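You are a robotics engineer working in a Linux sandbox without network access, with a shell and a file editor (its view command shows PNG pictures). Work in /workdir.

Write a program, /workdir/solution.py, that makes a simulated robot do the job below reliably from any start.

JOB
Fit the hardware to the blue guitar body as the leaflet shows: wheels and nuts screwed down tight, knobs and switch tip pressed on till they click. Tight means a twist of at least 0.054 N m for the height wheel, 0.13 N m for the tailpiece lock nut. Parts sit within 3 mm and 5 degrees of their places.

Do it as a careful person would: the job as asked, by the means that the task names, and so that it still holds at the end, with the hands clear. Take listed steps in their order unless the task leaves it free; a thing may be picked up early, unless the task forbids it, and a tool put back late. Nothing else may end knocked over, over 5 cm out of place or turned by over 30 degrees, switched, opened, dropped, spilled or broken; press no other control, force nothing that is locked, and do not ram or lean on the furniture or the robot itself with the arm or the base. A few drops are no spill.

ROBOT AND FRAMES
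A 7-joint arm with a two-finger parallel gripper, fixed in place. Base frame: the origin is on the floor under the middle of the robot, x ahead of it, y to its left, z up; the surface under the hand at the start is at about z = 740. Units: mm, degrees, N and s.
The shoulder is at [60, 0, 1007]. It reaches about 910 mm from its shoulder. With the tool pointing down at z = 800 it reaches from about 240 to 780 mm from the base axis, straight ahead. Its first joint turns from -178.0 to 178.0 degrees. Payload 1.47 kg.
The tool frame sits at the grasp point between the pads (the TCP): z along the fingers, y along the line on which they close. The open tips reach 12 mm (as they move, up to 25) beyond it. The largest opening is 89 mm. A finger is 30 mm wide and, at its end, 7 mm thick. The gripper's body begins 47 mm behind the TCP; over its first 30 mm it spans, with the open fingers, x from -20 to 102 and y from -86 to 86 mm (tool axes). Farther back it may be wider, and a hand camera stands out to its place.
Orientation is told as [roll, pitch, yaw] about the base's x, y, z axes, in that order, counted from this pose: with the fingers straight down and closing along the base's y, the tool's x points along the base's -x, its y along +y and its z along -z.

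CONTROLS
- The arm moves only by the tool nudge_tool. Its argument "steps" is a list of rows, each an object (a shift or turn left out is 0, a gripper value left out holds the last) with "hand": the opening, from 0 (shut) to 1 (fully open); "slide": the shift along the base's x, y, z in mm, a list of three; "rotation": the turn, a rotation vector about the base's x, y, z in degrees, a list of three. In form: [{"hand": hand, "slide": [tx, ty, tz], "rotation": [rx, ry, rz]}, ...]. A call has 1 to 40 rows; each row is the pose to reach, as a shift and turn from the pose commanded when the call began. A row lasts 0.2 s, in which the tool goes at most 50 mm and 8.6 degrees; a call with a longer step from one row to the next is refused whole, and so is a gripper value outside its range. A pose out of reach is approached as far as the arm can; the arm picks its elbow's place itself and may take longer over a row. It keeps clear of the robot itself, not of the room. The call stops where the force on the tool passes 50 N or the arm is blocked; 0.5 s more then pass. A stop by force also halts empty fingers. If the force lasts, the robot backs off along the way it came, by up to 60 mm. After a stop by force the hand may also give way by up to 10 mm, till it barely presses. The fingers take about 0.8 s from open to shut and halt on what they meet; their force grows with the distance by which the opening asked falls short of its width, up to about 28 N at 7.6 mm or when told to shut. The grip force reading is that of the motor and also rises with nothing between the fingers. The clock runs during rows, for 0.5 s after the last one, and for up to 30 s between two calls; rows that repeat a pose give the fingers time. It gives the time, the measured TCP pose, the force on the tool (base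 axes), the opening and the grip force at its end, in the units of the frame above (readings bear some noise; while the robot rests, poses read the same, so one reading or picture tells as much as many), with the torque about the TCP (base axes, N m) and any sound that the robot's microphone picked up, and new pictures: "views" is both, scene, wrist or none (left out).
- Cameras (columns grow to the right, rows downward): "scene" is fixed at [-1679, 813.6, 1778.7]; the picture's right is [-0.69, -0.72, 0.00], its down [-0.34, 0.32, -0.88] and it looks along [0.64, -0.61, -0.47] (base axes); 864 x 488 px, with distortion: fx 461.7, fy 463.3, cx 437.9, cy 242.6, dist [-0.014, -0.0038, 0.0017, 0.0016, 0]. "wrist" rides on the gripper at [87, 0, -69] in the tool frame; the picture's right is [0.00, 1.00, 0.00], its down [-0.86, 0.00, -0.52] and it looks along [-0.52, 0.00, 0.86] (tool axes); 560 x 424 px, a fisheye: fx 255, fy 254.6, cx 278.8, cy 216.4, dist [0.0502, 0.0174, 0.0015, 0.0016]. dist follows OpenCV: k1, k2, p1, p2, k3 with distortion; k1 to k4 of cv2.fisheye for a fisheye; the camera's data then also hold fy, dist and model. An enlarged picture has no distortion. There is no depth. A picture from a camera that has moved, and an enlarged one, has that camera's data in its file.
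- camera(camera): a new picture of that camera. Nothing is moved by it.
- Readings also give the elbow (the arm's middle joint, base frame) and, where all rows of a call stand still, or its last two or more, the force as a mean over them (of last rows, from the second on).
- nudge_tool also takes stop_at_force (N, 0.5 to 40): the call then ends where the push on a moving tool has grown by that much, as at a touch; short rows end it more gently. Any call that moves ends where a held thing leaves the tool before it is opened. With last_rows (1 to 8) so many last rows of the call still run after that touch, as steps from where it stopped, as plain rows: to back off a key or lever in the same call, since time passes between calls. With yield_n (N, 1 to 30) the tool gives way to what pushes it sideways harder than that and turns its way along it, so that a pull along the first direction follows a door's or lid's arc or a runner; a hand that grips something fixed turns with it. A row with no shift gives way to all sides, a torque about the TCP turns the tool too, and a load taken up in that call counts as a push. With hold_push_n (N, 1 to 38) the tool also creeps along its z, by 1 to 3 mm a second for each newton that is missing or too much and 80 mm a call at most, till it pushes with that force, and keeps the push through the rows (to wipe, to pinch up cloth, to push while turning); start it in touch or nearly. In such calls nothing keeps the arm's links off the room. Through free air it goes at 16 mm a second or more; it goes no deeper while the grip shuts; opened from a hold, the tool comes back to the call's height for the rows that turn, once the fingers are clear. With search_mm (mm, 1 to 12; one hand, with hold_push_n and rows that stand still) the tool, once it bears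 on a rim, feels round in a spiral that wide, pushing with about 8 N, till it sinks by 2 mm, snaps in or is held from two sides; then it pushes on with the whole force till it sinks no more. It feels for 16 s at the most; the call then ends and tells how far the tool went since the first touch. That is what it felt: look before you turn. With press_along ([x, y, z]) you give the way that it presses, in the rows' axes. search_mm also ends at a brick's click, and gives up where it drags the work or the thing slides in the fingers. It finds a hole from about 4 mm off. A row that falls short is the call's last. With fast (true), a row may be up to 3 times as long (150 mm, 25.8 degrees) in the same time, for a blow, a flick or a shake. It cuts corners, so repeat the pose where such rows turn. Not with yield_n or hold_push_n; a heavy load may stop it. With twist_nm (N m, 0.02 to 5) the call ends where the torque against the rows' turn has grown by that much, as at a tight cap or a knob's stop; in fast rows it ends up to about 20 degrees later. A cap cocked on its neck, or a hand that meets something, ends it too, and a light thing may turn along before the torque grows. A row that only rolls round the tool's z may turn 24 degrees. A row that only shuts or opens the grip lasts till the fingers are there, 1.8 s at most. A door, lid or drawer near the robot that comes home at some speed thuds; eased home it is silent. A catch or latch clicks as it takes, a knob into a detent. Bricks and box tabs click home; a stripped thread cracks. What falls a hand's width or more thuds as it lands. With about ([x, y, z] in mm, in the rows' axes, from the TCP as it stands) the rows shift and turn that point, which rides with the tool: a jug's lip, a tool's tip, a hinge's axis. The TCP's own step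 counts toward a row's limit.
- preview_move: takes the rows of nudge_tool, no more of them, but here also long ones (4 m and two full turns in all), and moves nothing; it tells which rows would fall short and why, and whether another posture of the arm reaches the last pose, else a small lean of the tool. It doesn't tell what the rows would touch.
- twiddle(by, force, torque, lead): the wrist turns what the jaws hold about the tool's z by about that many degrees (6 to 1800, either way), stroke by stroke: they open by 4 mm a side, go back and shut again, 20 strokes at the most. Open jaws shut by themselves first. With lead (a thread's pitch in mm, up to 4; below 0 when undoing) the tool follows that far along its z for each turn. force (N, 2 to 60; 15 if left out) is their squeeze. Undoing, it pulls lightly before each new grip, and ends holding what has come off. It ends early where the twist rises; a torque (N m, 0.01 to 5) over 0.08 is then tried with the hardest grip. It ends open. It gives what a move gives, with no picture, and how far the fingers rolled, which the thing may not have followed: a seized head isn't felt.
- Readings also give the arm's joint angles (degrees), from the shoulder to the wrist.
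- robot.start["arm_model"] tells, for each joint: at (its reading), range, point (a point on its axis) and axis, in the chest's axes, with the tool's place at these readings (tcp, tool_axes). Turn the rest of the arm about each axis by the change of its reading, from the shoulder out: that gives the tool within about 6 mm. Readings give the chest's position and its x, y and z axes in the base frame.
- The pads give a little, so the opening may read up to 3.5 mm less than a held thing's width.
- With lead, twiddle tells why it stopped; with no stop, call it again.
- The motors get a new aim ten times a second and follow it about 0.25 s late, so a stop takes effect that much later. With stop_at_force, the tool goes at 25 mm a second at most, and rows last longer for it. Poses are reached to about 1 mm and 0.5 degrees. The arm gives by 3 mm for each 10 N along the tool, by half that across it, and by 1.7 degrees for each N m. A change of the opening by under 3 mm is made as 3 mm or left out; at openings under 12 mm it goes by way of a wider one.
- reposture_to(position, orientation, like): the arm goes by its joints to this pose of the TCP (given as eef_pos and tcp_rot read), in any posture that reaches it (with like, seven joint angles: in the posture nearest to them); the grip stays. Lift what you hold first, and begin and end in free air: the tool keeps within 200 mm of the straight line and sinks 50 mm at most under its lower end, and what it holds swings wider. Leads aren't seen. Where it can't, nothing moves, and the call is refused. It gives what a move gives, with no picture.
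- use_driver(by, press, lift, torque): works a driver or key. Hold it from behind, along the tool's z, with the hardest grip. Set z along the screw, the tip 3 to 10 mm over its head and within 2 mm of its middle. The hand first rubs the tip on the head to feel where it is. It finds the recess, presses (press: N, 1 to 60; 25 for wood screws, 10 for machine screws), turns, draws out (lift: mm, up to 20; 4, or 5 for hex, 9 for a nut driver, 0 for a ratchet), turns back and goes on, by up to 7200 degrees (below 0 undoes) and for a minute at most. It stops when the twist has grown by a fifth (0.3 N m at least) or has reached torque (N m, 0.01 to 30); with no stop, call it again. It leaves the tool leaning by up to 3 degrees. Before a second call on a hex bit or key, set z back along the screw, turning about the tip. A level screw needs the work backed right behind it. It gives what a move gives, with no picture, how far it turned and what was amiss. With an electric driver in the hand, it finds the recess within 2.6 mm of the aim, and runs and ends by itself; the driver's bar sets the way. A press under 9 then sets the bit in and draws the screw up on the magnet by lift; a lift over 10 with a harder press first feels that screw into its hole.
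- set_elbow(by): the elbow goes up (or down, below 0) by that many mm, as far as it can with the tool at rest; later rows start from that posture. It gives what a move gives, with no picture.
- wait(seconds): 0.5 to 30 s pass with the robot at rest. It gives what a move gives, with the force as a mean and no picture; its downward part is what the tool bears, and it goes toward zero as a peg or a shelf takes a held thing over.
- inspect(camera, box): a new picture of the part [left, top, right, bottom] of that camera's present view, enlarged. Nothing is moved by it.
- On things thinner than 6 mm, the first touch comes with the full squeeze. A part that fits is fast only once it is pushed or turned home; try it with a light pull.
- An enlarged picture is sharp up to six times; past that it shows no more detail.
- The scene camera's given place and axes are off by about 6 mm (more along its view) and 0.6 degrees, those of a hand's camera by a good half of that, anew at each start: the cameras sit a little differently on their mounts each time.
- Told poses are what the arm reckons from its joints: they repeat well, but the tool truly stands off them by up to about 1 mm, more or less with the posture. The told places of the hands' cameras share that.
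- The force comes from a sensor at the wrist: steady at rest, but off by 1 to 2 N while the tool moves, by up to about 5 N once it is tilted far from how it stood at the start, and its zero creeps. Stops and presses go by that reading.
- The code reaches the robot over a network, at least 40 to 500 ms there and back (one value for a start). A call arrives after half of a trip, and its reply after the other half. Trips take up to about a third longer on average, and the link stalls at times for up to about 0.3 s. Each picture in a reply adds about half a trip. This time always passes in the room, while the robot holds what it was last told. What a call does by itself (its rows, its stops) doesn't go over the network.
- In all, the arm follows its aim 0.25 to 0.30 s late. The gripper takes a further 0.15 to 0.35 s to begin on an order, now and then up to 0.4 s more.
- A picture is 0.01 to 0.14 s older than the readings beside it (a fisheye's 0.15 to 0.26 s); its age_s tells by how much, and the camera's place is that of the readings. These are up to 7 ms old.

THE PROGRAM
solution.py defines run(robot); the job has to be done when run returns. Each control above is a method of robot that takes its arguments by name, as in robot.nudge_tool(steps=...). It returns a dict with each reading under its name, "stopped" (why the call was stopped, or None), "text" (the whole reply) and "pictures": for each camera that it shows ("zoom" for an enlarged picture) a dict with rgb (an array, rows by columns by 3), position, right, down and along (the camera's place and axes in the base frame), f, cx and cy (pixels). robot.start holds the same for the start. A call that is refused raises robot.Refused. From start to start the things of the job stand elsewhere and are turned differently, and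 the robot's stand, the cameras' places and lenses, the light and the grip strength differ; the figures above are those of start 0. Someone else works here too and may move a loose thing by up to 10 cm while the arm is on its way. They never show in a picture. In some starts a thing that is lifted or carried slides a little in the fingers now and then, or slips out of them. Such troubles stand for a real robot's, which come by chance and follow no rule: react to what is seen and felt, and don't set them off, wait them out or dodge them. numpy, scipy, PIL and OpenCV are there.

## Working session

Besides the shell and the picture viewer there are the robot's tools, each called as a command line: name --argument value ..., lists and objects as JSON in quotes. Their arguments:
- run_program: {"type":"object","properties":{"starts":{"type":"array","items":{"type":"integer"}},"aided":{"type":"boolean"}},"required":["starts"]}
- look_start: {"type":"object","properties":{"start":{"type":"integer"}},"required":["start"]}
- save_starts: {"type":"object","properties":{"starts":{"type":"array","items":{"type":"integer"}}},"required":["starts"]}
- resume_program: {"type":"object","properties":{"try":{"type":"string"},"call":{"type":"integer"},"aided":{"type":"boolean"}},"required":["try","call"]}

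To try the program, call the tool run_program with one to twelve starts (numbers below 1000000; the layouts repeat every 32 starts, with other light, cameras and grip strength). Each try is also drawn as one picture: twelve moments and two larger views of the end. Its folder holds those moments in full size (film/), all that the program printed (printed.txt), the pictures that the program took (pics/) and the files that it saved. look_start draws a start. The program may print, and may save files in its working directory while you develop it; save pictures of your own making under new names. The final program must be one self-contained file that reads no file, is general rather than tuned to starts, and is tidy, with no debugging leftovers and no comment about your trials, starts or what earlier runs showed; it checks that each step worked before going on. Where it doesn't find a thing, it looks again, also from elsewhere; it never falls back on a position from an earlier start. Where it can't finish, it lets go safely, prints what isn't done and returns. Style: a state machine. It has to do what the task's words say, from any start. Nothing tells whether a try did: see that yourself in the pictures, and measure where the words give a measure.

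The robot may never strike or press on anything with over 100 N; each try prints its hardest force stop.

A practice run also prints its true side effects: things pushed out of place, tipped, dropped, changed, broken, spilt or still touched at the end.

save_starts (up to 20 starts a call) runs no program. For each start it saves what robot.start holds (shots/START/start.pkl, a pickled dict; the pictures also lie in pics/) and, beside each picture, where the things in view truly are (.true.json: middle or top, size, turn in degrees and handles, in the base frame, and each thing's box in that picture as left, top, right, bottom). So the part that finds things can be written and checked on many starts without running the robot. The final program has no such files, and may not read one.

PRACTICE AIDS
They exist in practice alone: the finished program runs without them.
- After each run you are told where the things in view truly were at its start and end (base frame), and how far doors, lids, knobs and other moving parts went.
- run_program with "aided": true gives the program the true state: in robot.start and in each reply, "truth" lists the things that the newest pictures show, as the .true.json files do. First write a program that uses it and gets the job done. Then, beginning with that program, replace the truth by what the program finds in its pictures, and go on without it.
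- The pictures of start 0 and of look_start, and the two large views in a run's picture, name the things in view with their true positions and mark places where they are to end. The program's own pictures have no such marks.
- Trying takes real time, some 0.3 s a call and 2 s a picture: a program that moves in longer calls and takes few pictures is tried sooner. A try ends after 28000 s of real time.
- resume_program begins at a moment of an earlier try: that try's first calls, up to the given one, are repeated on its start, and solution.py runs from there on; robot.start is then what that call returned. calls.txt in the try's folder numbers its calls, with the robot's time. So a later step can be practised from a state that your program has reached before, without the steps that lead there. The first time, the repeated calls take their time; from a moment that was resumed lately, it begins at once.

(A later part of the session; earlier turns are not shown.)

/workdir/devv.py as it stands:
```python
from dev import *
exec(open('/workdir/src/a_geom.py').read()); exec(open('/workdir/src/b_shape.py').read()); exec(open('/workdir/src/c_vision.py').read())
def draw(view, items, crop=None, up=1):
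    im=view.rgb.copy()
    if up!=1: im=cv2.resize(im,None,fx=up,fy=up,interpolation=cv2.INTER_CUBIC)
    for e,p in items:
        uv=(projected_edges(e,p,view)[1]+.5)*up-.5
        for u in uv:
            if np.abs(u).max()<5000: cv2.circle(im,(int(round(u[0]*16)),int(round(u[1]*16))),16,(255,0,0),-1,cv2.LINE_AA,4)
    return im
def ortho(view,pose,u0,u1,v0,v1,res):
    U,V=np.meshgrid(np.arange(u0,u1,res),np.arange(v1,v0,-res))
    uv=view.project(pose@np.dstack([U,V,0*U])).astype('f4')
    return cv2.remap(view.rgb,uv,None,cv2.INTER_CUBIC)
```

```bash
cd /workdir; cat src/m_fit.py | tail -n +271; cat devrun.py p_full.py devck.py
```

```text
        if share < 0.35:
            return False
        shift = axes @ (off if slanting else (0.35 * off[0], off[1], 0.5 * off[0]))
        self.grasp = self.grasp._replace(held=view.tool.inverse() @ Pose(expected.p + shift, expected.R if kind.round else seen.R))
        return np.linalg.norm(off) < 2.8

    def sight_place(self, views):
        """Corrects the body's pose by what shows round the place. Tells whether that was about as expected."""
        world, under, kind = self.world, self.beneath(), self.part.kind
        frame = world.body @ Pose((*self.step.at, 0))
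        if under:
            edges = under.kind.edges.placed(frame.inverse() @ under.pose)
            hidden = behind(world.relief([self.part, under], pins=False))
        else:
            edges = EXACT_EDGES.placed(frame.inverse() @ world.body)
            edges = Edges(edges.rows[plan_distance(edges.point, np.zeros(3)) < kind.radius + 12])
            hidden = behind(world.relief([self.part], pins=False), Part(kind, views[-1].tool @ self.grasp.held))
        seen, share = follow(edges, frame, views[0], 4, (1, 1, 0.01, 0.01, 0.01, 0.2), hidden)
        if len(views) > 1:
            seen = fit_pose(edges, seen, views, (1.2, 0.8, 0.5, 0.5), (1, 1, 1, 0.01, 0.01, 0.01), hidden)
        note("place", views[0].tool.R.T @ (seen.p - frame.p), share, agreement(edges, seen, views, hidden)[1])  # DEV
        good = share > 0.4 and plan_distance(seen.p, frame.p) < 2.5
        if good:
            world.move_body(seen.shifted(Z * (frame.p - seen.p)) @ frame.inverse() @ world.body)
        if under:
            lying = world.body.inverse() @ under.pose
            self.place = Pose(lying.p, turn(Z, wrap(2 * bearing(lying.R[:, 0])) / 2) @ self.place.R)
        return good

    def poke(self, aside, height):
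        """Lowers the part from a height, twisting it if it is round and meets a rim. Tells how low its foot came."""
        arm, step = self.arm, self.step
        twist = TWIST if step.kind.round else 0
        if arm.aim.p[2] < self.tool_for(height).p[2]:
            arm.move(Pose([*arm.aim.p[:2], self.tool_for(height).p[2]], arm.aim.R), stride=3)
        start = self.tool_for(height, aside, -twist / 2)
        arm.move(Pose([*start.p[:2], arm.aim.p[2]], start.R))
        note("poke", aside, "off", (hand_axes(yaw_and_lean(arm.tool.R)[0]).T @ ((arm.tool @ self.grasp.held).p - self.world.body @ self.place.p))[:2], end="")  # DEV
        self.descend(self.tool_for(step.caught - 0.8, aside, -twist / 2), 3)
        note("touch", self.foot_height(), arm.force, end="")  # DEV
        for way in (1, -1):
            before = self.foot_height()
            if before < step.caught:
                break
            arm.feel(-Z * min(3, before - step.caught + 2), 8, 0.4, way * twist, (arm.tool @ self.grasp.held).p)
            note("push", self.foot_height(), arm.force, end="")  # DEV
            if self.foot_height() > before - 0.5:
                break
        note("")  # DEV
        return self.foot_height()

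    def insert(self):
        """Gets the part onto its pin or into its rim, and lowers it as far as the hand has room."""
        arm, step = self.arm, self.step
        heights = []
        for aside in POKES:
            heights.append(self.poke(aside, max(heights, default=step.clear) + 2))
            if heights[-1] < step.caught or not self.jaws_full():
                break
        else:
            if min(heights) > np.median(heights) - 1 or self.poke(POKES[np.argmin(heights)], max(heights) + 2) > min(heights) + 0.6:
                raise Trouble(f"the {step.kind.name} does not go onto its place")
        if not self.jaws_full():
            raise Trouble(f"the {step.kind.name} has left the jaws")
        relief, spare = self.world.relief([self.part]), 4.5
        drops = np.arange(0, self.foot_height() - step.home + 1, 0.5)
        clear = [hand_clearance(relief, arm.aim.shifted(-Z * drop), self.grasp.width + spare) > 0.3 for drop in drops]
        room = drops[np.logical_and.accumulate(clear)].max(initial=0)
        if room > 0.5:
            self.descend(arm.aim.shifted(-Z * room), 5)
        note("lowered", self.foot_height(), "room", room, arm.force)  # DEV
        if step.snug and self.foot_height() < step.snug - 2:
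            raise Trouble(f"the {step.kind.name} has gone down beside its pin")
        self.part.fitted, axes = True, (arm.tool @ self.grasp.held).R
        if step.lead:
            self.holding = False
        else:
            self.let_go(spare)
        self.part.pose = Pose(self.world.body @ (*self.place.p[:2], step.snug or step.home), axes)
        return State.SCREW if step.lead else State.PRESS if step.clicks else State.CHECK

    def screw(self):
        """Turns the part down its thread, and pulls it till it holds against more than its torque."""
        arm, step, body, part, kind = self.arm, self.step, self.world.body, self.part, self.part.kind
        width, axes = 2 * kind.half[0], hand_axes(arm.azimuth(part.centre))
        height = max(body.local(part.pose.p)[2], step.home)

        def at(foot):
            return Pose(body @ (*step.at, foot + kind.tips + tip_reach(width)) - axes @ self.eyes.grip_offset, axes)

        arm.grip(width + 8)
        if np.linalg.norm(arm.tool.p - at(height).p) > 5:
            travel(arm, self.world.relief(), at(height + STANDOFF))
            if self.descend(at(height), 3) > 2:
                raise Trouble(f"the fingers met something on their way to the {kind.name}")
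        arm.move(at(height))
        for _ in range(7):
            turns = np.clip((height - step.home) / step.lead + 0.5, 1, 3)
            lead = np.clip((height - step.home) / turns, 0.02, step.lead)
            rolled = arm.twiddle(by=float(360 * turns), lead=float(lead), force=15, torque=step.torque + 0.03)
            note("twiddle", turns, height, arm.stopped, rolled, arm.joints[6])  # DEV
            if arm.opening < width:
                raise Trouble(f"the {kind.name} is not between the jaws")
            height = max(height - lead * rolled / 360, step.home)
            part.pose, at_end = body @ Pose((*step.at, height)), arm.stopped or height < step.home + 0.1
            arm.move(at(height))
            dev_yaw(self) if at_end else None  # DEV
            part.fast = bool(at_end) and arm.pull_tight() > step.torque + 0.015
            dev_yaw(self) if at_end else None  # DEV
            if part.fast:
                self.draw_back()
                return State.CHECK
        raise Trouble(f"the {kind.name} does not come tight")

    def press(self):
        """Presses the part home from above with the finger tips, harder each time till it clicks."""
        arm, step, part, relief = self.arm, self.step, self.part, self.world.relief([self.part])
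        foot = self.world.body.local(part.pose.p)[2]
        opening = 0 if step.kind is SWITCH_TIP else 6
        top = self.world.body @ (*step.at, foot + step.kind.height + tip_reach(opening))
        tools = [Pose(top - R @ self.eyes.grip_offset, R) for R in map(hand_axes, range(0, 360, 30))]
        tool = min(tools, key=lambda tool: abs(arm.roll_of(tool)) + 1000 * (hand_clearance(relief, tool, opening) < 5))
        travel(arm, self.world.relief(), tool.shifted(Z * 15), opening)
        is_there = self.descend(tool.shifted(Z * (step.home - foot - 4)), 2.5) > 2
        note("press touch", self.world.body.local(arm.tool.p)[2] - tip_reach(opening) - step.kind.height)  # DEV
        for force in (20, 29, 38) if is_there else ():
            arm.feel(-Z * (force / 3 + 8), force, 0.5)
            note("press", force, self.world.body.local(arm.tool.p)[2] - tip_reach(opening) - step.kind.height, arm.force, arm.clicks - self.clicks)  # DEV
            arm.move(tool.shifted(Z), stride=3)
            part.fast = arm.clicks > self.clicks
            if part.fast:
                part.pose = Pose(self.world.body @ (*step.at, step.home), part.pose.R)
                break
        self.draw_back()
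        return State.CHECK

    def rest_of_step(self):
        """The state that carries the step on if the part, as it has been seen, is on its place; or else None."""
        step, part, body = self.step, self.part, self.world.body
        off = body.local(part.pose.p) - (*step.at, step.home)
        askew = 0 if part.kind.round else abs(wrap(2 * bearing(body.R.T @ part.pose.R[:, 0])) / 2)
        caught = off[2] < (step.caught - step.home + 0.5 if step.snug else 2.2)
        note("seat", off, angle(part.pose.axis, Z), askew) if np.linalg.norm(off) < 30 else None  # DEV
        part.fitted = np.hypot(*off[:2]) < 2.4 and max(angle(part.pose.axis, Z), askew) < 4 and caught
        if not part.fitted:
            return None
        if step.snug and not (part.fast and off[2] < 2.2):
            return State.SCREW if step.lead else State.PRESS
        self.placed[step] = part
        return State.NEXT_STEP

    def check(self):
        """Looks whether the part sits at its place; if it does not seem to, the body may have moved.

        A part that has clicked or come tight counts as fitted unless it is seen to stand too high.
        """
        world, part, kind = self.world, self.part, self.part.kind
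        self.attempts[self.step] += 1
        if self.attempts[self.step] > ATTEMPTS:
            return State.GIVE_UP
        self.placed.pop(self.step, None)
        self.arm.grip(FULL_OPENING)
        for afresh in (False, True):
            if afresh:
                self.scout.follow_body()
            views = self.scout.views_round(part.centre, kind.radius + 13, [part])
            hidden, expected = behind(world.relief([part], pins=False)), part.pose
            fits = [fit_pose(kind.edges, expected.shifted(Z * up), views, (2, 2, 1.2, 1.2, 0.7, 0.5, 0.5), (2, 2, 2, 3, 3, 3), hidden)
                    for up in (0, 3, 6)]
            share, part.pose = max(((match(kind, fit, views, hidden)[0], fit) for fit in fits), key=lambda fit: fit[0])
            note("check", share, len(views), end="")  # DEV
            OVER.append((len(SHOTS) - 1, kind.name, part.pose.p, part.pose.R))  # DEV
            rest = share > 0.42 and self.rest_of_step()
            if rest:
                return rest
            part.pose, part.fitted = expected, True
        if part.fast:
            self.placed[self.step] = part
            return State.NEXT_STEP
        print(f"The {kind.name} does not sit at its place")
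        part.fitted = part.fresh = False
        return State.LOCATE

    def inspect(self):
        """At the end, checks once more each part that nothing holds down."""
        if not self.unchecked:
            return State.DONE
        self.step = self.unchecked.pop(0)
        self.part, self.shunned = self.placed[self.step], []
        return State.CHECK

    # ------------------------------------------------------------ when something has gone wrong

    def free_hand(self):
        """Takes the hand away from whatever it is near. What does not come along freely is let go where it is."""
        arm, part = self.arm, self.part
        if self.holding and (self.failed is State.PICK or not self.jaws_full()):
            pose, self.holding = arm.tool @ self.grasp.held, False
            part.pose = pose.shifted(Z * (self.world.ground().at(pose.p) - (pose @ part.kind.hull)[:, 2].min()))
        if self.failed in (State.PICK, State.SCREW):
            arm.grip(self.grasp.opening if self.failed is State.PICK else 2 * part.kind.half[0] + 8)
        if self.world is None or hand_clearance(self.world.relief(), arm.tool, arm.opening, 8) < 0.7 * STANDOFF:
            try:
                self.draw_back()
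            except Trouble:
                if not self.holding:
                    raise
                self.let_go(6)
        arm.untangle()

    def recover(self):
        """Picks the work up again from what the hand holds once it is free."""
        part = self.part
        self.free_hand()
        if self.failed in (State.FIND_BODY, State.TRUE_CAMERA):
            return State.FIND_BODY
        if self.failed is State.SURVEY:
            return State.SURVEY
        if self.holding:
            part.fitted = False
            return State.RESTAGE
        if part is not None:
            part.fresh = False
        return State.CHECK if part is not None and part.fitted else State.LOCATE

    def give_up(self):
        """Sets down what the hand holds, on a free place or else right below it, and takes the hand away."""
        arm = self.arm
        for _ in range(3):
            with contextlib.suppress(Trouble, self.robot.Refused):
                self.free_hand()
                if self.holding:
                    self.restage()
                break
        if self.holding and self.descend(Pose([*arm.aim.p[:2], self.world.bench], arm.aim.R), 3) > 2:
            self.let_go(9)
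        return State.DONE
import pickle, resource, time, os
np.set_printoptions(precision=2,suppress=True,linewidth=200)
SHOTS=[]; TRUTH={}; TAG=['']
class Spy:
    """dev wrapper: records pictures and truth"""
    def __init__(s,robot): s.r=robot; s.start=robot.start; s.Refused=robot.Refused; s.n=0; s.last=robot.start; s.see(robot.start)
    def see(s,r):
        s.truth=r.get('truth') or getattr(s,'truth',[])
        for l in (r.get('text') or '').splitlines():
            if l.startswith('heard') or (l.startswith('stopped') and 'force on the tool changed' not in l and 'rose to' not in l): note('!!',s.n,l[:200])
        for t in r.get('truth') or []: TRUTH[(t['name'],tuple(t['centre']))]=t
        if 'eef_pos' in r: s.last=r
        for k,p in (r.get('pictures') or {}).items():
            if k!='scene': SHOTS.append(dict(p,rgb=None,tag=TAG[0],cam=k,call=s.n,eef=s.last['eef_pos'],rpy=s.last['tcp_rot'],width=s.last['gripper_width']))
        return r
    def __getattr__(s,name):
        def call(**kw):
            s.n+=1; r=s.see(getattr(s.r,name)(**kw))
            if 'eef_pos' in r and name not in('inspect','camera'):
                st=kw.get('steps'); a=dict(kw,steps=(len(st),st[0].get('hand'),np.round(st[-1]['slide'],1).tolist(),np.round(st[-1]['rotation'],1).tolist())) if st else kw
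                _print(s.n,r['time'],TAG[0],name,*a.values(),'->',r['eef_pos'],r['tcp_rot'],'F',r['contact_force'],'w',r['gripper_width'],'j',r['joint angles'][2::2],(r['stopped'] or '')[:60],file=TRACE)
            return r
        return call
def save(**kw): pickle.dump(dict(shots=SHOTS,truth=list(TRUTH.values()),**kw),open('data.pkl','wb'))
KINDS={'amber speed knob':AMBER_KNOB,'black speed knob':BLACK_KNOB,'black humbucker':BLACK_HUMBUCKER,'gold humbucker':GOLD_HUMBUCKER,'saddle bridge':BRIDGE,'tailpiece':TAILPIECE,'tailpiece lock nut':NUT,'switch tip':SWITCH_TIP,'height wheel':WHEEL,'tailpiece spacer':SPACER,'pickup ring':PICKUP_RING,'switch ring':SWITCH_RING}
OVER=[]; CKPT={}; LOG=open('log.txt','w',buffering=1); TRACE=open('trace.txt','w',buffering=1)
_print=print
def print(*a): _print(*a); _print('***',*a,file=LOG)
def note(*a,end='\n'):
    f=lambda v: f'{v:.2f}' if isinstance(v,(float,np.floating)) else str(v)
    _print(' ',' '.join(f(v) for v in a),end=end,file=LOG)
def truth_of(F,kind,near):
    c=[t for t in F.robot.truth if KINDS.get(t['name']) is kind]
    return min(c,key=lambda t:np.linalg.norm(t['centre']-near),default=None)
def log(F,state):
    TAG[0]=state.name+' '+(F.step.kind.name if F.step else '')
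    if state.name=='NEXT_STEP' or state.name=='SURVEY':
        w=F.world; P=lambda p:(p.p,p.R)
        CKPT[F.robot.n]=dict(state=state.name,body=P(w.body),board=P(w.board),leaflet=P(w.leaflet),clutter=w.clutter,parts=[(p.kind.name,P(p.pose),p.fitted) for p in w.parts],
            placed={STEPS.index(s):w.parts.index(p) for s,p in F.placed.items()},seat=P(F.eyes.seat),mount=P(F.eyes.mount),goff=F.eyes.grip_offset,bias=F.arm.bias,aim=P(F.arm.aim))
        pickle.dump(CKPT,open('ckpt.pkl','wb'))
    if state.name=='NEXT_STEP' and not F.placed:
        for p in F.world.parts[7:]: note('found',p.kind.name,F.world.board.local(p.centre).round(1),'T%.0f'%angle(p.pose.axis,Z))
    if state.name=='PLAN' and F.part.fresh:
        p=F.part; ts=[t for t in TRUTH.values() if KINDS.get(t['name']) is p.kind]; t=truth_of(F,p.kind,p.centre)
        note('plan',F.world.board.local(p.centre).round(1),'T%.0f'%angle(p.pose.axis,Z),*(['true',(t['centre']-p.centre).round(1),t['tilt']] if t and np.linalg.norm(t['centre']-p.centre)<40 else []))
    if state.name not in('PLAN','NEXT_STEP','INSERT','LOCATE'): _print(f"[{F.robot.n} {F.robot.last['time']:.0f}s] {TAG[0]}"+(f" rss {resource.getrusage(0).ru_maxrss>>10} cpu {time.process_time():.0f}" if state.name in('SURVEY','INSPECT','TRUE_CAMERA') or state.name=='PICK' and len(F.placed) in (0,8) else ''),file=LOG); save(over=OVER,mount=(F.eyes.mount.p,F.eyes.mount.R),seat=(F.eyes.seat.p,F.eyes.seat.R))
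def dev_yaw(F):
    if not F.robot.truth: return
    r=F.robot.camera(camera='wrist'); SHOTS.pop(); t=truth_of(F,F.part.kind,F.part.centre)
    note('yaw',t and (t['yaw'],t['foot_top_z'][0]),end='')
def dev_in_hand(F,view,expected,seen,share,axes):
    k=F.part.kind; f=fit_pose(k.edges,seen,[view],(1,1,.5,.5),(3,3,3,.3,5,.01 if k.round else 1),behind(),axes); c=expected@k.middle; t=truth_of(F,k,c)
    note('in hand',axes.T@(seen.p-expected.p),share,'free',axes.T@(f.p-expected.p),(axes.T@turn_vector(f.R@expected.R.T))[1],*(['true',(axes.T@(t['centre']-c)).round(1),t['tilt']] if t else []))
    OVER.append((len(SHOTS)-1,k.name,seen.p,seen.R))
def run(robot):
    note(os.getcwd()); robot=Spy(robot); F=Fitter(robot)
    try: F.run()
    finally: save(over=OVER,mount=(F.eyes.mount.p,F.eyes.mount.R),seat=(F.eyes.seat.p,F.eyes.seat.R))
def restore(F,c):
    K={k.name:k for ks in SHAPES for k in ks}
    w=World(Pose(*c['body'])); w.board=Pose(*c['board']); w.leaflet=Pose(*c['leaflet']); w.clutter=c['clutter']
    for name,p,fitted in c['parts']:
        q=Part(K[name],Pose(*p)); q.fitted=fitted; w.parts.append(q)
    F.scout.world=w; F.placed={STEPS[i]:w.parts[j] for i,j in c['placed'].items()}
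    for s,p in F.placed.items(): p.fast=bool(s.lead or s.clicks)
    F.eyes.seat=Pose(*c['seat']); F.eyes.mount=Pose(*c['mount']); F.eyes.grip_offset=c['goff']; F.arm.bias=c['bias']
    return F
```

```bash
cd /workdir; cat src/f_world.py src/g_eyes.py src/j_scout.py
```

```text
# ---------------------------------------------------------------- what stands where

MAP_LOW, MAP_SIZE = np.array([-700.0, -400.0]), (1400, 1000)
LEAFLET_HALF, LEAFLET_RISE, LEAFLET_RUN, LEAFLET_DEPTH = 210.0, 265.0, 150.0, 195.0


class Part:
    """A part where it was last seen, or is thought to be.

    fresh: seen from close by and not touched since; fitted: put at its place; fast: screwed tight or clicked home.
    """

    def __init__(self, kind, pose, fresh=False):
        self.kind, self.pose, self.fresh, self.fitted, self.fast = kind, pose, fresh, False, False

    def hides(self, points, eye):
        way = points[:, None] + unit(eye - points)[:, None] * np.arange(1, 70, 1.5)[:, None]
        return (self.kind.distance(self.pose.local(way)) < 0.7).any(1)

    @property
    def centre(self):
        return self.pose @ self.kind.middle


class Relief:
    """The height of everything, on a millimetre grid that lies along the work board."""

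    def __init__(self, board, heights):
        self.board, self.heights, self.grown = board, heights, {0: heights}

    def cells(self, points):
        return self.board.local(points)[..., :2] - MAP_LOW

    def at(self, points, margin=0):
        if margin not in self.grown:
            disc = cv2.getStructuringElement(cv2.MORPH_ELLIPSE if margin < 5 else cv2.MORPH_RECT, (2 * margin + 1,) * 2)
            self.grown[margin] = cv2.dilate(self.heights, disc)
        cell = np.clip(np.rint(self.cells(points)).astype(int), 0, np.subtract(MAP_SIZE, 1))
        return self.grown[margin][cell[..., 1], cell[..., 0]]

    def clearance(self, points, margin=0):
        return (points[..., 2] - self.at(points, margin)).min(-1)

    def fill(self, outline, height):
        cv2.fillPoly(self.heights, [np.rint(self.cells(outline) * 16).astype(np.int32)], float(height), shift=4)

    def add(self, solid, pose):
        """Raises the relief to a solid's upper side."""
        hull = pose @ solid.hull()
        planes = ConvexHull(np.column_stack([self.cells(hull), hull[:, 2]])).equations
        low = np.clip(np.floor(self.cells(hull).min(0)).astype(int), 0, MAP_SIZE)
        high = np.clip(np.ceil(self.cells(hull).max(0)).astype(int) + 1, 0, MAP_SIZE)
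        patch = self.heights[low[1]:high[1], low[0]:high[0]]
        if patch.size:
            inside = np.zeros(patch.shape, np.uint8)
            cv2.fillConvexPoly(inside, cv2.convexHull(np.rint((self.cells(hull) - low) * 16).astype(np.int32)), 1, shift=4)
            roofs = np.unique(planes[planes[:, 2] > 0.15].round(4), axis=0)
            cells = np.dstack(np.meshgrid(np.arange(low[0], high[0]), np.arange(low[1], high[1])))
            top = (-(cells @ roofs[:, :2].T + roofs[:, 3]) / roofs[:, 2]).min(-1)
            np.maximum(patch, np.where(inside > 0, top, 0), out=patch, casting="unsafe")

    def hides(self, points, eye):
        """Which points have something between them and an eye."""
        rays = unit(eye - points)
        way = points[:, None] + rays[:, None] * np.r_[2:20:1.5, 20:100:4][:, None]
        return (way[..., 2] < self.at(way) - 1.0).any(1)


def level(outline, z=0.0):
    return np.column_stack([outline, np.full(len(outline), z)])


def rectangle(half, at=(0, 0), z=0.0):
    return level(np.array([(1, 1), (-1, 1), (-1, -1), (1, -1)]) * half + at, z)


class World:
    """The body and the work board (top faces), the leaflet (front edge) and the parts, as last seen."""

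    def __init__(self, body):
        self.body = body
        self.board = body @ Pose((1, 0, -BODY_HEIGHT))
        self.leaflet = None
        self.parts = []
        self.clutter = np.zeros((0, 3))

    @property
    def bench(self):
        return self.board.p[2] - BOARD_HEIGHT

    def missing(self, kinds):
        """Those of the kinds of which fewer parts are known than the job needs."""
        return [kind for kind in kinds if sum(part.kind is kind for part in self.parts) < sum(step.kind is kind for step in STEPS)]

    def add(self, part):
        """Takes in a part that has been seen, in place of any loose one that was thought to lie within it."""
        self.parts = [other for other in self.parts if other.fitted or part.kind.distance(part.pose.local(other.centre)) > 0] + [part]

    def move_body(self, body):
        for part in self.parts:
            if part.fitted:
                part.pose = body @ self.body.inverse() @ part.pose
        self.body = body

    def ground(self):
        """The relief of the broad surfaces alone."""
        return self.relief(self.parts, pins=False)

    def relief(self, without=(), pins=True):
        """Everything but the given parts, with or without the body's fittings and the board's stands."""
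        relief = Relief(self.board, np.full(MAP_SIZE[::-1], self.bench, np.float32))
        relief.fill(self.board @ rectangle(np.subtract(BOARD_HALF, 0.5)), self.board.p[2])
        relief.fill(self.body @ level(BODY_OUTLINE), self.body.p[2])
        for at in (NECK_CAVITY, BRIDGE_CAVITY):
            relief.fill(self.body @ rectangle(np.subtract(CAVITY_HALF, 0.5), at), self.body.p[2] - CAVITY_DEPTH)
        if self.leaflet is not None:
            for rise in np.arange(0, LEAFLET_RISE + 1, 5.0):
                front = max(rise - 5, 0) * LEAFLET_RUN / LEAFLET_RISE
                half = (LEAFLET_HALF + 3, (LEAFLET_DEPTH - front) / 2)
                relief.fill(self.leaflet @ rectangle(half, (0, front + half[1])), self.bench + rise)
        fixtures = [(self.body, at, solids) for at, solids in FITTINGS] + [(self.board, at, solids) for at, _, solids in STANDS]
        for frame, at, solids in fixtures if pins else ():
            for solid in solids:
                relief.add(solid, frame @ Pose((*at, 0)))
        for part in self.parts:
            if part not in without:
                for solid in part.kind.solids:
                    relief.add(solid, part.pose)
        return relief


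def behind(*things):
    """Tells which points a view does not show, as the hand or one of the things (reliefs, parts) is in the way."""
    def hidden(points, view):
        return np.any([view.behind_hand(points), *(thing.hides(points, view.camera.p) for thing in things)], 0)
    return hidden


def hand_clearance(relief, tool, opening, margin=1):
    """How far the finger ends stay above things, and the rest of the hand (with more room round it)."""
    ends, rest = hand_points(round(opening))
    return min(relief.clearance(tool @ ends, margin), relief.clearance(tool @ rest, 8) - 4)


# ---------------------------------------------------------------- looking


class Eyes:
    """The hand's camera: where to put it, and its pictures."""

    def __init__(self, robot, arm):
        self.robot, self.arm = robot, arm
        picture = robot.start["pictures"]["wrist"]
        self.lens = {key: picture[key] for key in ("f", "fy", "cx", "cy", "dist")}
        self.size = np.array(picture["rgb"].shape[1::-1])
        self.seat = arm.tool.inverse() @ Pose(picture["position"], np.array([picture[k] for k in ("right", "down", "along")]).T)
        self.mount = Pose()
        self.grip_offset = np.zeros(3)

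    def fisheye(self, local):
        """Pixels in the plain picture of points in the camera's axes."""
        off = np.hypot(local[..., 0], local[..., 1])[..., None] + 1e-9
        theta = np.arctan2(off, local[..., 2:])
        bent = theta * (1 + sum(k * theta ** (2 * i + 2) for i, k in enumerate(self.lens["dist"])))
        return local[..., :2] / off * bent * [self.lens["f"], self.lens["fy"]] + [self.lens["cx"], self.lens["cy"]]

    def in_sight(self, tool, points, opening):
        """The share of points that the camera sees past the hand."""
        local = tool.local(points)
        pixels = self.fisheye(self.seat.local(local))
        inside = (pixels > 12).all(1) & (pixels < self.size - 12).all(1) & (np.linalg.norm(pixels - self.size / 2, axis=1) < 230)
        return (inside & ~behind_hand(local, self.seat.p, opening)).mean()

    def stance(self, relief, eye, points, opening=FULL_OPENING):
        """A tool pose with the camera at eye and the points in sight, or None."""
        outward = np.cross(heading(self.arm.azimuth(eye)), Z)
        now = self.arm.roll_of(self.arm.tool)
        choices = []
        for lean in (0, 15, 30, 45):
            for roll in [now, *range(-150, 151, 15)]:
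                R = hand_axes(self.arm.azimuth(eye) - roll, outward * lean)
                tool = Pose(eye - R @ self.seat.p, R)
                seen = self.in_sight(tool, points, opening)
                choices.append((abs(roll - now) + 0.3 * abs(roll) + 5 * lean + 1500 * (1 - seen), seen, tool))
        for _, seen, tool in sorted(choices, key=lambda choice: choice[0]):
            near = np.linalg.norm((tool.p - self.arm.shoulder)[:2]) < 195
            if seen > 0.6 and not near and hand_clearance(relief, tool, opening, 8) > 12 and self.arm.posture(tool, 12) is not None:
                return tool
        return None

    def shoot(self, points):
        """An enlarged picture round some points, from where the hand is."""
        pixels = self.fisheye((self.arm.tool @ self.seat @ self.mount).local(points))
        middle, half = (pixels.max(0) + pixels.min(0)) / 2, max(np.ptp(pixels, axis=0).max() / 2, 40)
        low = np.clip(middle - half, 0, self.size - 40)
        box = np.r_[low, np.clip(middle + half, low + 40, self.size)]
        picture = self.robot.inspect(camera="wrist", box=[int(b) for b in box])["pictures"]["zoom"]
        return View(picture, self.seat, self.mount, self.arm.opening)


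def ball(centre, radius):
    return centre + radius * np.vstack([np.eye(3), -np.eye(3), [np.zeros(3)]])


def travel(arm, relief, goal, opening=None, load=None, room=14.0):
    """Goes up, across and down to a pose, no higher than the way needs. load: points of a held thing, in tool axes."""
    widths = {round(arm.opening), round(arm.opening if opening is None else opening)}

    def lack(pose):
        clear = min(hand_clearance(relief, pose, width, 8) for width in widths)
        if load is not None:
            clear = min(clear, relief.clearance(pose @ load, 8))
        return max(room - clear, 0)

    count = int(np.linalg.norm(goal.p - arm.tool.p) / 12 + abs(arm.roll_of(goal) - arm.roll_of(arm.tool)) / 8) + 2
    way = [arm.between(arm.aim, goal, i / count) for i in range(count + 1)]
    for pose in way[1:-1]:
        out = (pose.p - arm.shoulder) * [1, 1, 0]
        pose.p += unit(out) * max(215 - np.linalg.norm(out), 0)
    lifts = np.array([lack(pose) for pose in way])
    heights = np.array([pose.p[2] for pose in way]) + lifts
    heights = np.minimum(np.maximum.accumulate(heights), np.maximum.accumulate(heights[::-1])[::-1])
    heights = np.maximum.reduce([heights, np.r_[heights[0], heights[:-1]], np.r_[heights[1:], heights[-1]]])
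    way = [Pose([*pose.p[:2], z], pose.R) for pose, z in zip(way, heights)]
    if opening is not None and lifts[0] > 0:
        arm.move(way[0])
    arm.move(*way[:-1:3], way[-1], goal, opening=opening)
    arm.raise_elbow()


ZONE_HALF = 125.0
NEAR_ZONES = [(180, -105), (390, -105), (390, 105), (180, 105), (-190, 105), (-400, 105), (-400, -105), (-190, -105)]
FAR_ZONES = [(0, -105), (0, 105), (580, -105), (580, 105), (-590, 105), (-590, -105)]


class Scout:
    """Finds out where everything is."""

    def __init__(self, robot, arm, eyes):
        self.robot, self.arm, self.eyes = robot, arm, eyes
        self.world = None

    def look(self, eye, points, relief=None):
        """A view of some points from eye, or None if the camera cannot get there."""
        relief = relief or self.world.relief()
        tool = self.eyes.stance(relief, eye, points, self.arm.opening)
        if tool is None:
            return None
        travel(self.arm, relief, tool)
        return self.eyes.shoot(points)

    def find_body(self):
        arm, eyes = self.arm, self.eyes
        picture = self.robot.start["pictures"]["wrist"]
        for azimuth in (0, 50, -50, 100, -100, None):
            camera = arm.tool @ eyes.seat
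            body, match = rough_body(picture["rgb"], lambda points: eyes.fisheye(camera.local(points)))
            if match > 0.4:
                break
            if azimuth is None:
                raise Trouble("the guitar body is not in sight")
            arm.move(Pose([*arm.tool.p[:2], ROUGH_BENCH + 350], arm.tool.R))
            arm.move(Pose(heading(azimuth) * 400 + Z * (ROUGH_BENCH + 350), hand_axes(azimuth)))
            picture = self.robot.camera(camera="wrist")["pictures"]["wrist"]
        arm.move(Pose([*arm.tool.p[:2], max(arm.tool.p[2], ROUGH_BENCH + 330)], arm.tool.R), opening=FULL_OPENING)
        self.world = World(body)
        view = self.look(body @ (0, 30, 360), patch(body, (-230, 250), (-170, 170)))
        if view is None:
            raise Trouble("the guitar body is out of reach")
        body, match = rough_body(view.rgb, view.project)
        body = fit_pose(OUTLINE_EDGES, body, [view], (10, 10, 6, 6, 3, 3), (20, 20, 1, 0.05, 0.05, 5), behind())
        self.world = World(body)
        self.world.leaflet = self.find_leaflet()

    def true_camera(self):
        """Feels the height of the body, then fits the camera's mount to views of the body from all round."""
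        arm, eyes, world = self.arm, self.eyes, self.world
        relief, spot = world.relief(), world.body @ (-35, -55, 0)
        above = Pose(spot + Z * (tip_reach(20) + 12), hand_axes(arm.azimuth(spot)))
        travel(arm, relief, above, opening=20)
        fingers = eyes.shoot(arm.tool @ ball(Z * 12, 24))
        if not arm.feel(-Z * 24, 2.0, 0.6):
            raise Trouble("the body's top was not felt")
        body = Pose([*world.body.p[:2], arm.tool.p[2] - tip_reach(arm.opening)], world.body.R)
        arm.move(above)
        views, tools = [], []
        stations = [((-50, 25), (-125, 65), (-45, 95)), ((100, -40), (45, 165), (-140, 50))]
        for (at, *ranges), way in zip(stations, (1, -1)):
            for roll, height in ((-150, 110), (-90, 70), (-30, 110), (30, 70), (90, 110), (150, 70))[::way]:
                spot = body @ (*at, height)
                travel(arm, relief, Pose(spot, hand_axes(arm.azimuth(spot) - roll)), opening=FULL_OPENING)
                tools.append(arm.tool)
                views.append(eyes.shoot(patch(body, *ranges, 10)))
        seats = [tool.inverse() @ view.told for tool, view in zip(tools, views)]
        eyes.seat = Pose(np.mean([seat.p for seat in seats], 0), Rotation.from_matrix([seat.R for seat in seats]).mean().as_matrix())
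        arm.bias = np.mean([tool.p - (view.told @ eyes.seat.inverse()).p for tool, view in zip(tools, views)], 0)
        arm.aim = arm.aim.shifted(-arm.bias)
        body, eyes.mount = calibrate(body, views)
        match = agreement(EXACT_EDGES, body, views, behind())[0]
        if match < 0.45:
            raise Trouble("the body's fittings are not where its outline puts them")
        fingers.camera, fingers.tool = fingers.told @ eyes.mount, fingers.told @ eyes.seat.inverse()
        seen = fit_pose(finger_edges(fingers.opening), fingers.tool, [fingers], (1.5, 1, 0.5, 0.5), (1, 1, 0.01, 0.01, 0.01, 0.01))
        eyes.grip_offset = fingers.tool.local(seen.p) * Y
        self.world = World(body)
        self.world.leaflet = world.leaflet
        self.world.leaflet = self.find_leaflet()

    def find_leaflet(self):
        world = self.world
        for u in (90, 0, 180):
            view = self.look(world.body @ (u, 80, 360), patch(world.board, (u - 290, u + 290), (170, 280), -BOARD_HEIGHT))
            leaflet = view and leaflet_edge(world, view)
            if leaflet:
                return leaflet
        return world.board @ Pose((90, BOARD_HALF[1] + 25, -BOARD_HEIGHT))

    def follow_body(self):
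        """Looks at the body again, as it may have been moved."""
        world = self.world
        view = self.look(world.body @ (0, 20, 330), patch(world.body, (-300, 300), (-220, 220)))
        if view is None:
            raise Trouble("the guitar body is out of reach")
        rough, share = rough_body(view.rgb, view.project)
        moved = share > 0.4 and plan_distance(rough @ (200, 0, 0), world.body @ (200, 0, 0)) + plan_distance(rough.p, world.body.p) > 20
        body = Pose([*rough.p[:2], world.body.p[2]], rough.R) if moved else world.body
        slack = (20, 20, 0.01, 0.01, 0.01, 5)
        world.move_body(fit_pose(OUTLINE_EDGES, body, [view], (12, 12, 8, 6, 4, 3, 2), slack, behind()))
        views = [self.look(world.body @ (u, v, 220), patch(world.body, (u - 70, u + 70), (v - 70, v + 70))) for u, v in ((-60, 25), (105, -45))]
        hidden = behind(world.relief(pins=False))
        world.move_body(fit_pose(EXACT_EDGES, world.body, [v for v in views if v], (3, 3, 2, 2, 1, 1, 0.6), slack, hidden))

    def views_round(self, centre, radius, without=()):
        """Close views of a place from three sides, steeper where something is in the way."""
        relief, views = self.world.relief(), []
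        others, first = self.world.relief(without, pins=False), yaw_and_lean(self.arm.tool.R)[0]
        rim = np.array([centre + heading(a) * 8 for a in range(0, 360, 45)])
        rim[:, 2] = max(centre[2], others.at(centre))
        for side in (0, 120, 240):
            for aside, up in ((75, 185), (50, 195), (25, 200), (0, 215), (-40, 240)):
                eye = centre + heading(first + side) * aside + Z * up
                view = (aside <= 0 or others.hides(rim, eye).mean() < 0.4) and self.look(eye, ball(centre, radius), relief)
                if view:
                    views.append(view)
                    break
        return views

    def examine(self, spot, size):
        """The part at a spot where something of about a size (radius) lies, or None."""
        small = size < SMALL
        views = self.views_round(spot + Z * (3 if small else 7), 32 if small else 75)
        shapes = [kinds for kinds in SHAPES if (kinds[0].radius < SMALL or not small)]
        part = recognise(self.world, views, spot, 12 if small else 32, shapes) if len(views) > 1 else None
        if part and not small and part.kind.radius < SMALL:
            return self.examine(part.centre - Z * 3, part.kind.radius)
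        return part

    def locate(self, part):
        """Looks closely at a part that is thought to lie at its pose. Gives it as it is seen, or None."""
        world, kind = self.world, part.kind
        views = self.views_round(part.centre, kind.radius + 20, [part])
        world.parts.remove(part)
        if len(views) < 2:
            return None
        hidden = behind(world.relief(pins=False))
        pose = refine(kind, part.pose, views, hidden)
        if match(kind, pose, views, hidden)[0] > 0.6 and angle(pose.axis, Z) < 5 and kind.yellow == looks_yellow(kind, pose, views):
            found = settle(world, kind, pose, views, hidden)
        else:
            found = recognise(world, views, part.centre, 20, [[kind]])
        if found:
            world.add(found)
        return found

    def search(self, zones, on_body, kinds):
        """Looks over zones (middles in the board's frame) and examines what shows. Tells whether all of the kinds are found."""
        world, marks, views = self.world, [np.zeros((0, 3))], []
        for u, v in zones:
            points = patch(world.board, (u - ZONE_HALF, u + ZONE_HALF), (max(v - ZONE_HALF, BENCH_FRONT - 20), v + ZONE_HALF))
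            for nearer in (1, 0.8, 0.6):
                view = self.look(world.board @ (u * nearer, v * nearer, 300), points)
                if view:
                    views.append(((u, v), view))
                    break
        hidden = behind(world.relief())
        world.board = fit_pose(BOARD_EDGES, world.board, [view for _, view in views], (3, 2, 1), (1, 1, 0.01, 0.001, 0.001, 0.1), hidden)
        marks = np.vstack(marks + [unexplained(world, view, middle, ZONE_HALF, on_body) for middle, view in views])
        world.clutter = marks
        views.clear()
        for _ in range(30):
            cluster = likeliest_cluster(marks)
            if cluster is None or not world.missing(kinds):
                break
            spot, size = cluster
            part = self.examine(spot, max(size, min(kind.radius for kind in world.missing(kinds))))
            if part:
                world.add(part)
                outline = cv2.convexHull((part.pose @ part.kind.hull)[:, :2].astype(np.float32))
                marks = marks[[cv2.pointPolygonTest(outline, (x, y), True) < -0.6 * part.kind.height - 4 for x, y, _ in marks]]
                world.clutter = marks
            else:
                marks = marks[plan_distance(marks, spot) > size + 1]
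        return not world.missing(kinds)
```

```bash
cd /workdir; cat t_plan.py; cat devs.py; cat py; cat lg; export OMP_NUM_THREADS=1 OPENBLAS_NUM_THREADS=1; time ./py t_plan.py 8 9 13 15 2>&1 | cut -c1-260
```

```text
from devs import *
import sys
from multiprocessing import Pool
def world_of(n):
    L=LAY[str(n)]; w=World(Pose([*L['board'][:2],797],turn(Z,L['board'][2]))@Pose((-1,0,0)))
    lf=[t for t in L['things'] if 'leaflet' in t[0]]
    w.leaflet=Pose([*lf[0][1][:2],740],turn(Z,lf[0][2]))@Pose([0,-96.5,0]) if lf else w.board@Pose((90,230,-13))
    g=w.ground()
    for name,c,y,tl in L['things']:
        if name not in KINDS: continue
        k=KINDS[name]; c=np.array(c,float); loc=w.board.local(c); R=turn(Z,y)
        if tl>80: R=R@turn(Y,tl)
        elif tl>3:
            j=int(abs(abs(loc[1])-175)<abs(abs(loc[0])-450)); R=turn(np.cross(Z,w.board.R[:,j]*np.sign(loc[j])),tl)@R
        p=Pose(c-R@k.middle,R)
        if k not in (WHEEL,SPACER,PICKUP_RING,SWITCH_RING) and (tl<3 or tl>80): p=p.shifted(Z*(g.at(c)-(p@k.hull)[:,2].min()))
        elif tl<3: p=Pose([*p.p[:2],761],R)
        w.parts.append(Part(k,p))
    return w
def fall(w,k,p):
    t=angle(p.axis,Z); tip=math.degrees(math.atan2(k.half[0],k.height/2)); goal=0 if t<tip else 90 if t<180-tip else 180
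    q=p.turned(turn(np.cross(Z,p.axis)+1e-9*X,goal-t),p@k.middle); return q.shifted(Z*(753-(q@k.hull)[:,2].min()))
def one(n,w=None):
    cv2.setNumThreads(1)
    r=FakeRobot(n); arm=Arm(r); eyes=Eyes(r,arm); w=w or world_of(n); out=[]
    for st in STEPS:
        c=[p for p in w.parts if p.kind is st.kind and not p.fitted]
        if not c: continue
        p=c[0]; line=''; t=time.time(); line0=f'{n} {st.kind.name} T{angle(p.pose.axis,Z):.0f} r{plan_distance(p.centre,arm.shoulder):.0f}'
        for i in range(4):
            P=Planner(arm,eyes,w,p,st,[]); g=P.direct_grasp(p)
            if g:
                if st.kind is SWITCH_TIP or line: line+=f' DIRECT lean{angle(g.tool.axis,-Z):.0f} off{np.round(g.held@(Z*p.kind.waist)-Z*tip_reach(g.width),1)[::2]}'
                break
            g=P.staging_grasp()
            if not g:
                sh=P.shove(); line+=' FAIL' if not sh else f' SHOVE{w.board.R.T@sh[1]} lean{angle(sh[0].axis,-Z):.0f}'; break
            s=P.staging_pose(g); q=s@g.held
            line+=f' | pick{angle(g.tool.axis,-Z):.0f} cz{g.tool.R[2,1]:.1f} w{g.width:.0f}/{g.opening:.0f} off{np.round(g.held@(Z*p.kind.waist)-Z*tip_reach(g.width),1)[::2]} put{angle(s.axis,-Z):.0f} T{angle(q.axis,Z):.0f} drop{(q@p.kind.hull)[:,2].min()-753:.1f}'
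            p.pose=fall(w,p.kind,q)
        else: line+=' LOOP'
        if line: out.append(line0+line+f' {time.time()-t:.0f}s')
        p.pose=w.body@Pose((*st.at,st.home)); p.fitted=True
    return out
if __name__=='__main__':
    with Pool(2) as Q:
        for r in Q.map(one,[int(a) for a in sys.argv[1:]] or range(16)): print('\n'.join(r))
# dev: load all sources
from dev import *
import glob as _g, time, re
for _f in sorted(_g.glob('/workdir/src/[a-y]_*.py')): exec(compile(open(_f).read(),_f,'exec'))
exec(open('/workdir/devv.py').read().split('\n',2)[2])
exec([l for l in open('/workdir/devrun.py') if l.startswith('KINDS')][0])
np.set_printoptions(precision=2,suppress=True,linewidth=200)
LAY=json.load(open('/workdir/layouts.json'))
class FakeRobot:
    def __init__(s,n): s.start=pickle.load(open(f'/workdir/shots/{n}/start.pkl','rb'))
def tool_of(s): return Pose(s['eef'],Rotation.from_euler('xyz',s['rpy'],degrees=True).as_matrix()@FINGERS_DOWN)
SEAT=Pose([86.6,0,-68.6],np.array([[0,1,0],[-.8563,0,-.5165],[-.5165,0,.8563]]).T)
def V(s,mount=None): return View(s,SEAT,mount or Pose(),s['width'])
exec(open('/workdir/devck.py').read())
def note(*a,end='\n'): print(*a,end=end)
def offline(run,placed):
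    C=pickle.load(open(f'/workdir/runs/{run}/ckpt.pkl','rb')); c=[c for c in C.values() if c['state']=='NEXT_STEP' and len(c['placed'])==placed][-1]
    F=restore(Fitter(FakeRobot(int(run.split('start')[1])%32)),c); F.step=STEPS[placed]; F.part=F.loose(F.step.kind)[0]
    return F
#!/bin/bash
# run a dev script with /workdir on the path
PYTHONPATH=$PYTHONPATH:/workdir exec python3 "$@"
#!/bin/bash
# condensed log
cat runs/$1/log.txt | cut -c1-200 | grep -v -e inspect -e "twiddle 3.00 .* None" | awk '/^\[/{printf "\n%s |", $0; next}{printf "%s |", $0}' | sed 's/the twist at the wrist rose to the torque asked for/TQ/g; s/  */ /g' | cut -c1-${2:-600}
8 bridge T0 r397 | pick0 cz-0.0 w86/89 off[ 5. -4.] put0 T0 drop-0.0 DIRECT lean0 off[ 0.  -3.7] 0s
8 gold humbucker T16 r758 | pick15 cz0.2 w70/79 off[-0. -5.] put18 T4 drop0.0 DIRECT lean0 off[-0.  2.] 0s
8 switch tip T89 r593 | pick0 cz0.0 w10/19 off[ 0. -4.] put0 T89 drop0.0 DIRECT lean55 off[-13.  -4.] 1s
9 bridge T90 r743 | pick50 cz-0.0 w13/26 off[-14.  -3.] put54 T36 drop0.0 DIRECT lean0 off[ 0.  -3.7] 1s
9 gold humbucker T0 r761 | pick20 cz-0.0 w70/79 off[ 0. -5.] put12 T8 drop0.0 DIRECT lean0 off[-0.  2.] 0s
9 amber knob T180 r664 | pick60 cz0.0 w25/34 off[-11.5  -4. ] put18 T102 drop0.0 | pick10 cz0.0 w25/34 off[ 9.  -6.5] put36 T44 drop0.0 DIRECT lean0 off[ 0.  -3.5] 1s
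13 bridge T0 r755 | pick20 cz0.0 w86/89 off[-9. -2.] put12 T8 drop0.0 DIRECT lean0 off[ 0.  -3.7] 0s
13 gold humbucker T24 r832 | pick30 cz-0.0 w38/47 off[0. 6.] put48 T6 drop0.0 DIRECT lean0 off[-0.  2.] 0s
13 amber knob T0 r739 | pick10 cz0.0 w25/34 off[-5. -4.] put6 T4 drop0.0 DIRECT lean0 off[-0.  -3.5] 0s
13 switch tip T88 r626 | pick0 cz0.0 w10/19 off[-11.5  -4. ] put0 T88 drop0.0 DIRECT lean55 off[-13.  -4.] 1s
15 tailpiece T90 r455 | pick20 cz0.0 w11/20 off[ 9. -5.] put48 T42 drop0.0 DIRECT lean0 off[ 0. -4.] 0s
15 gold humbucker T90 r840 | pick40 cz-0.0 w26/36 off[-0. -5.] put54 T36 drop0.0 DIRECT lean0 off[0. 2.] 0s
15 amber knob T47 r756 | pick20 cz0.0 w25/34 off[-11.5  -8. ] put54 T13 drop0.0 DIRECT lean0 off[-0.  -3.5] 0s
15 black knob T0 r768 | pick20 cz0.0 w25/34 off[-9. -3.] put12 T8 drop0.0 DIRECT lean0 off[-0.  -3.5] 0s
15 switch tip T89 r646 DIRECT lean55 off[-13.  -4.] 0s
real	0m7.183s
user	0m12.573s
sys	0m0.258s
```

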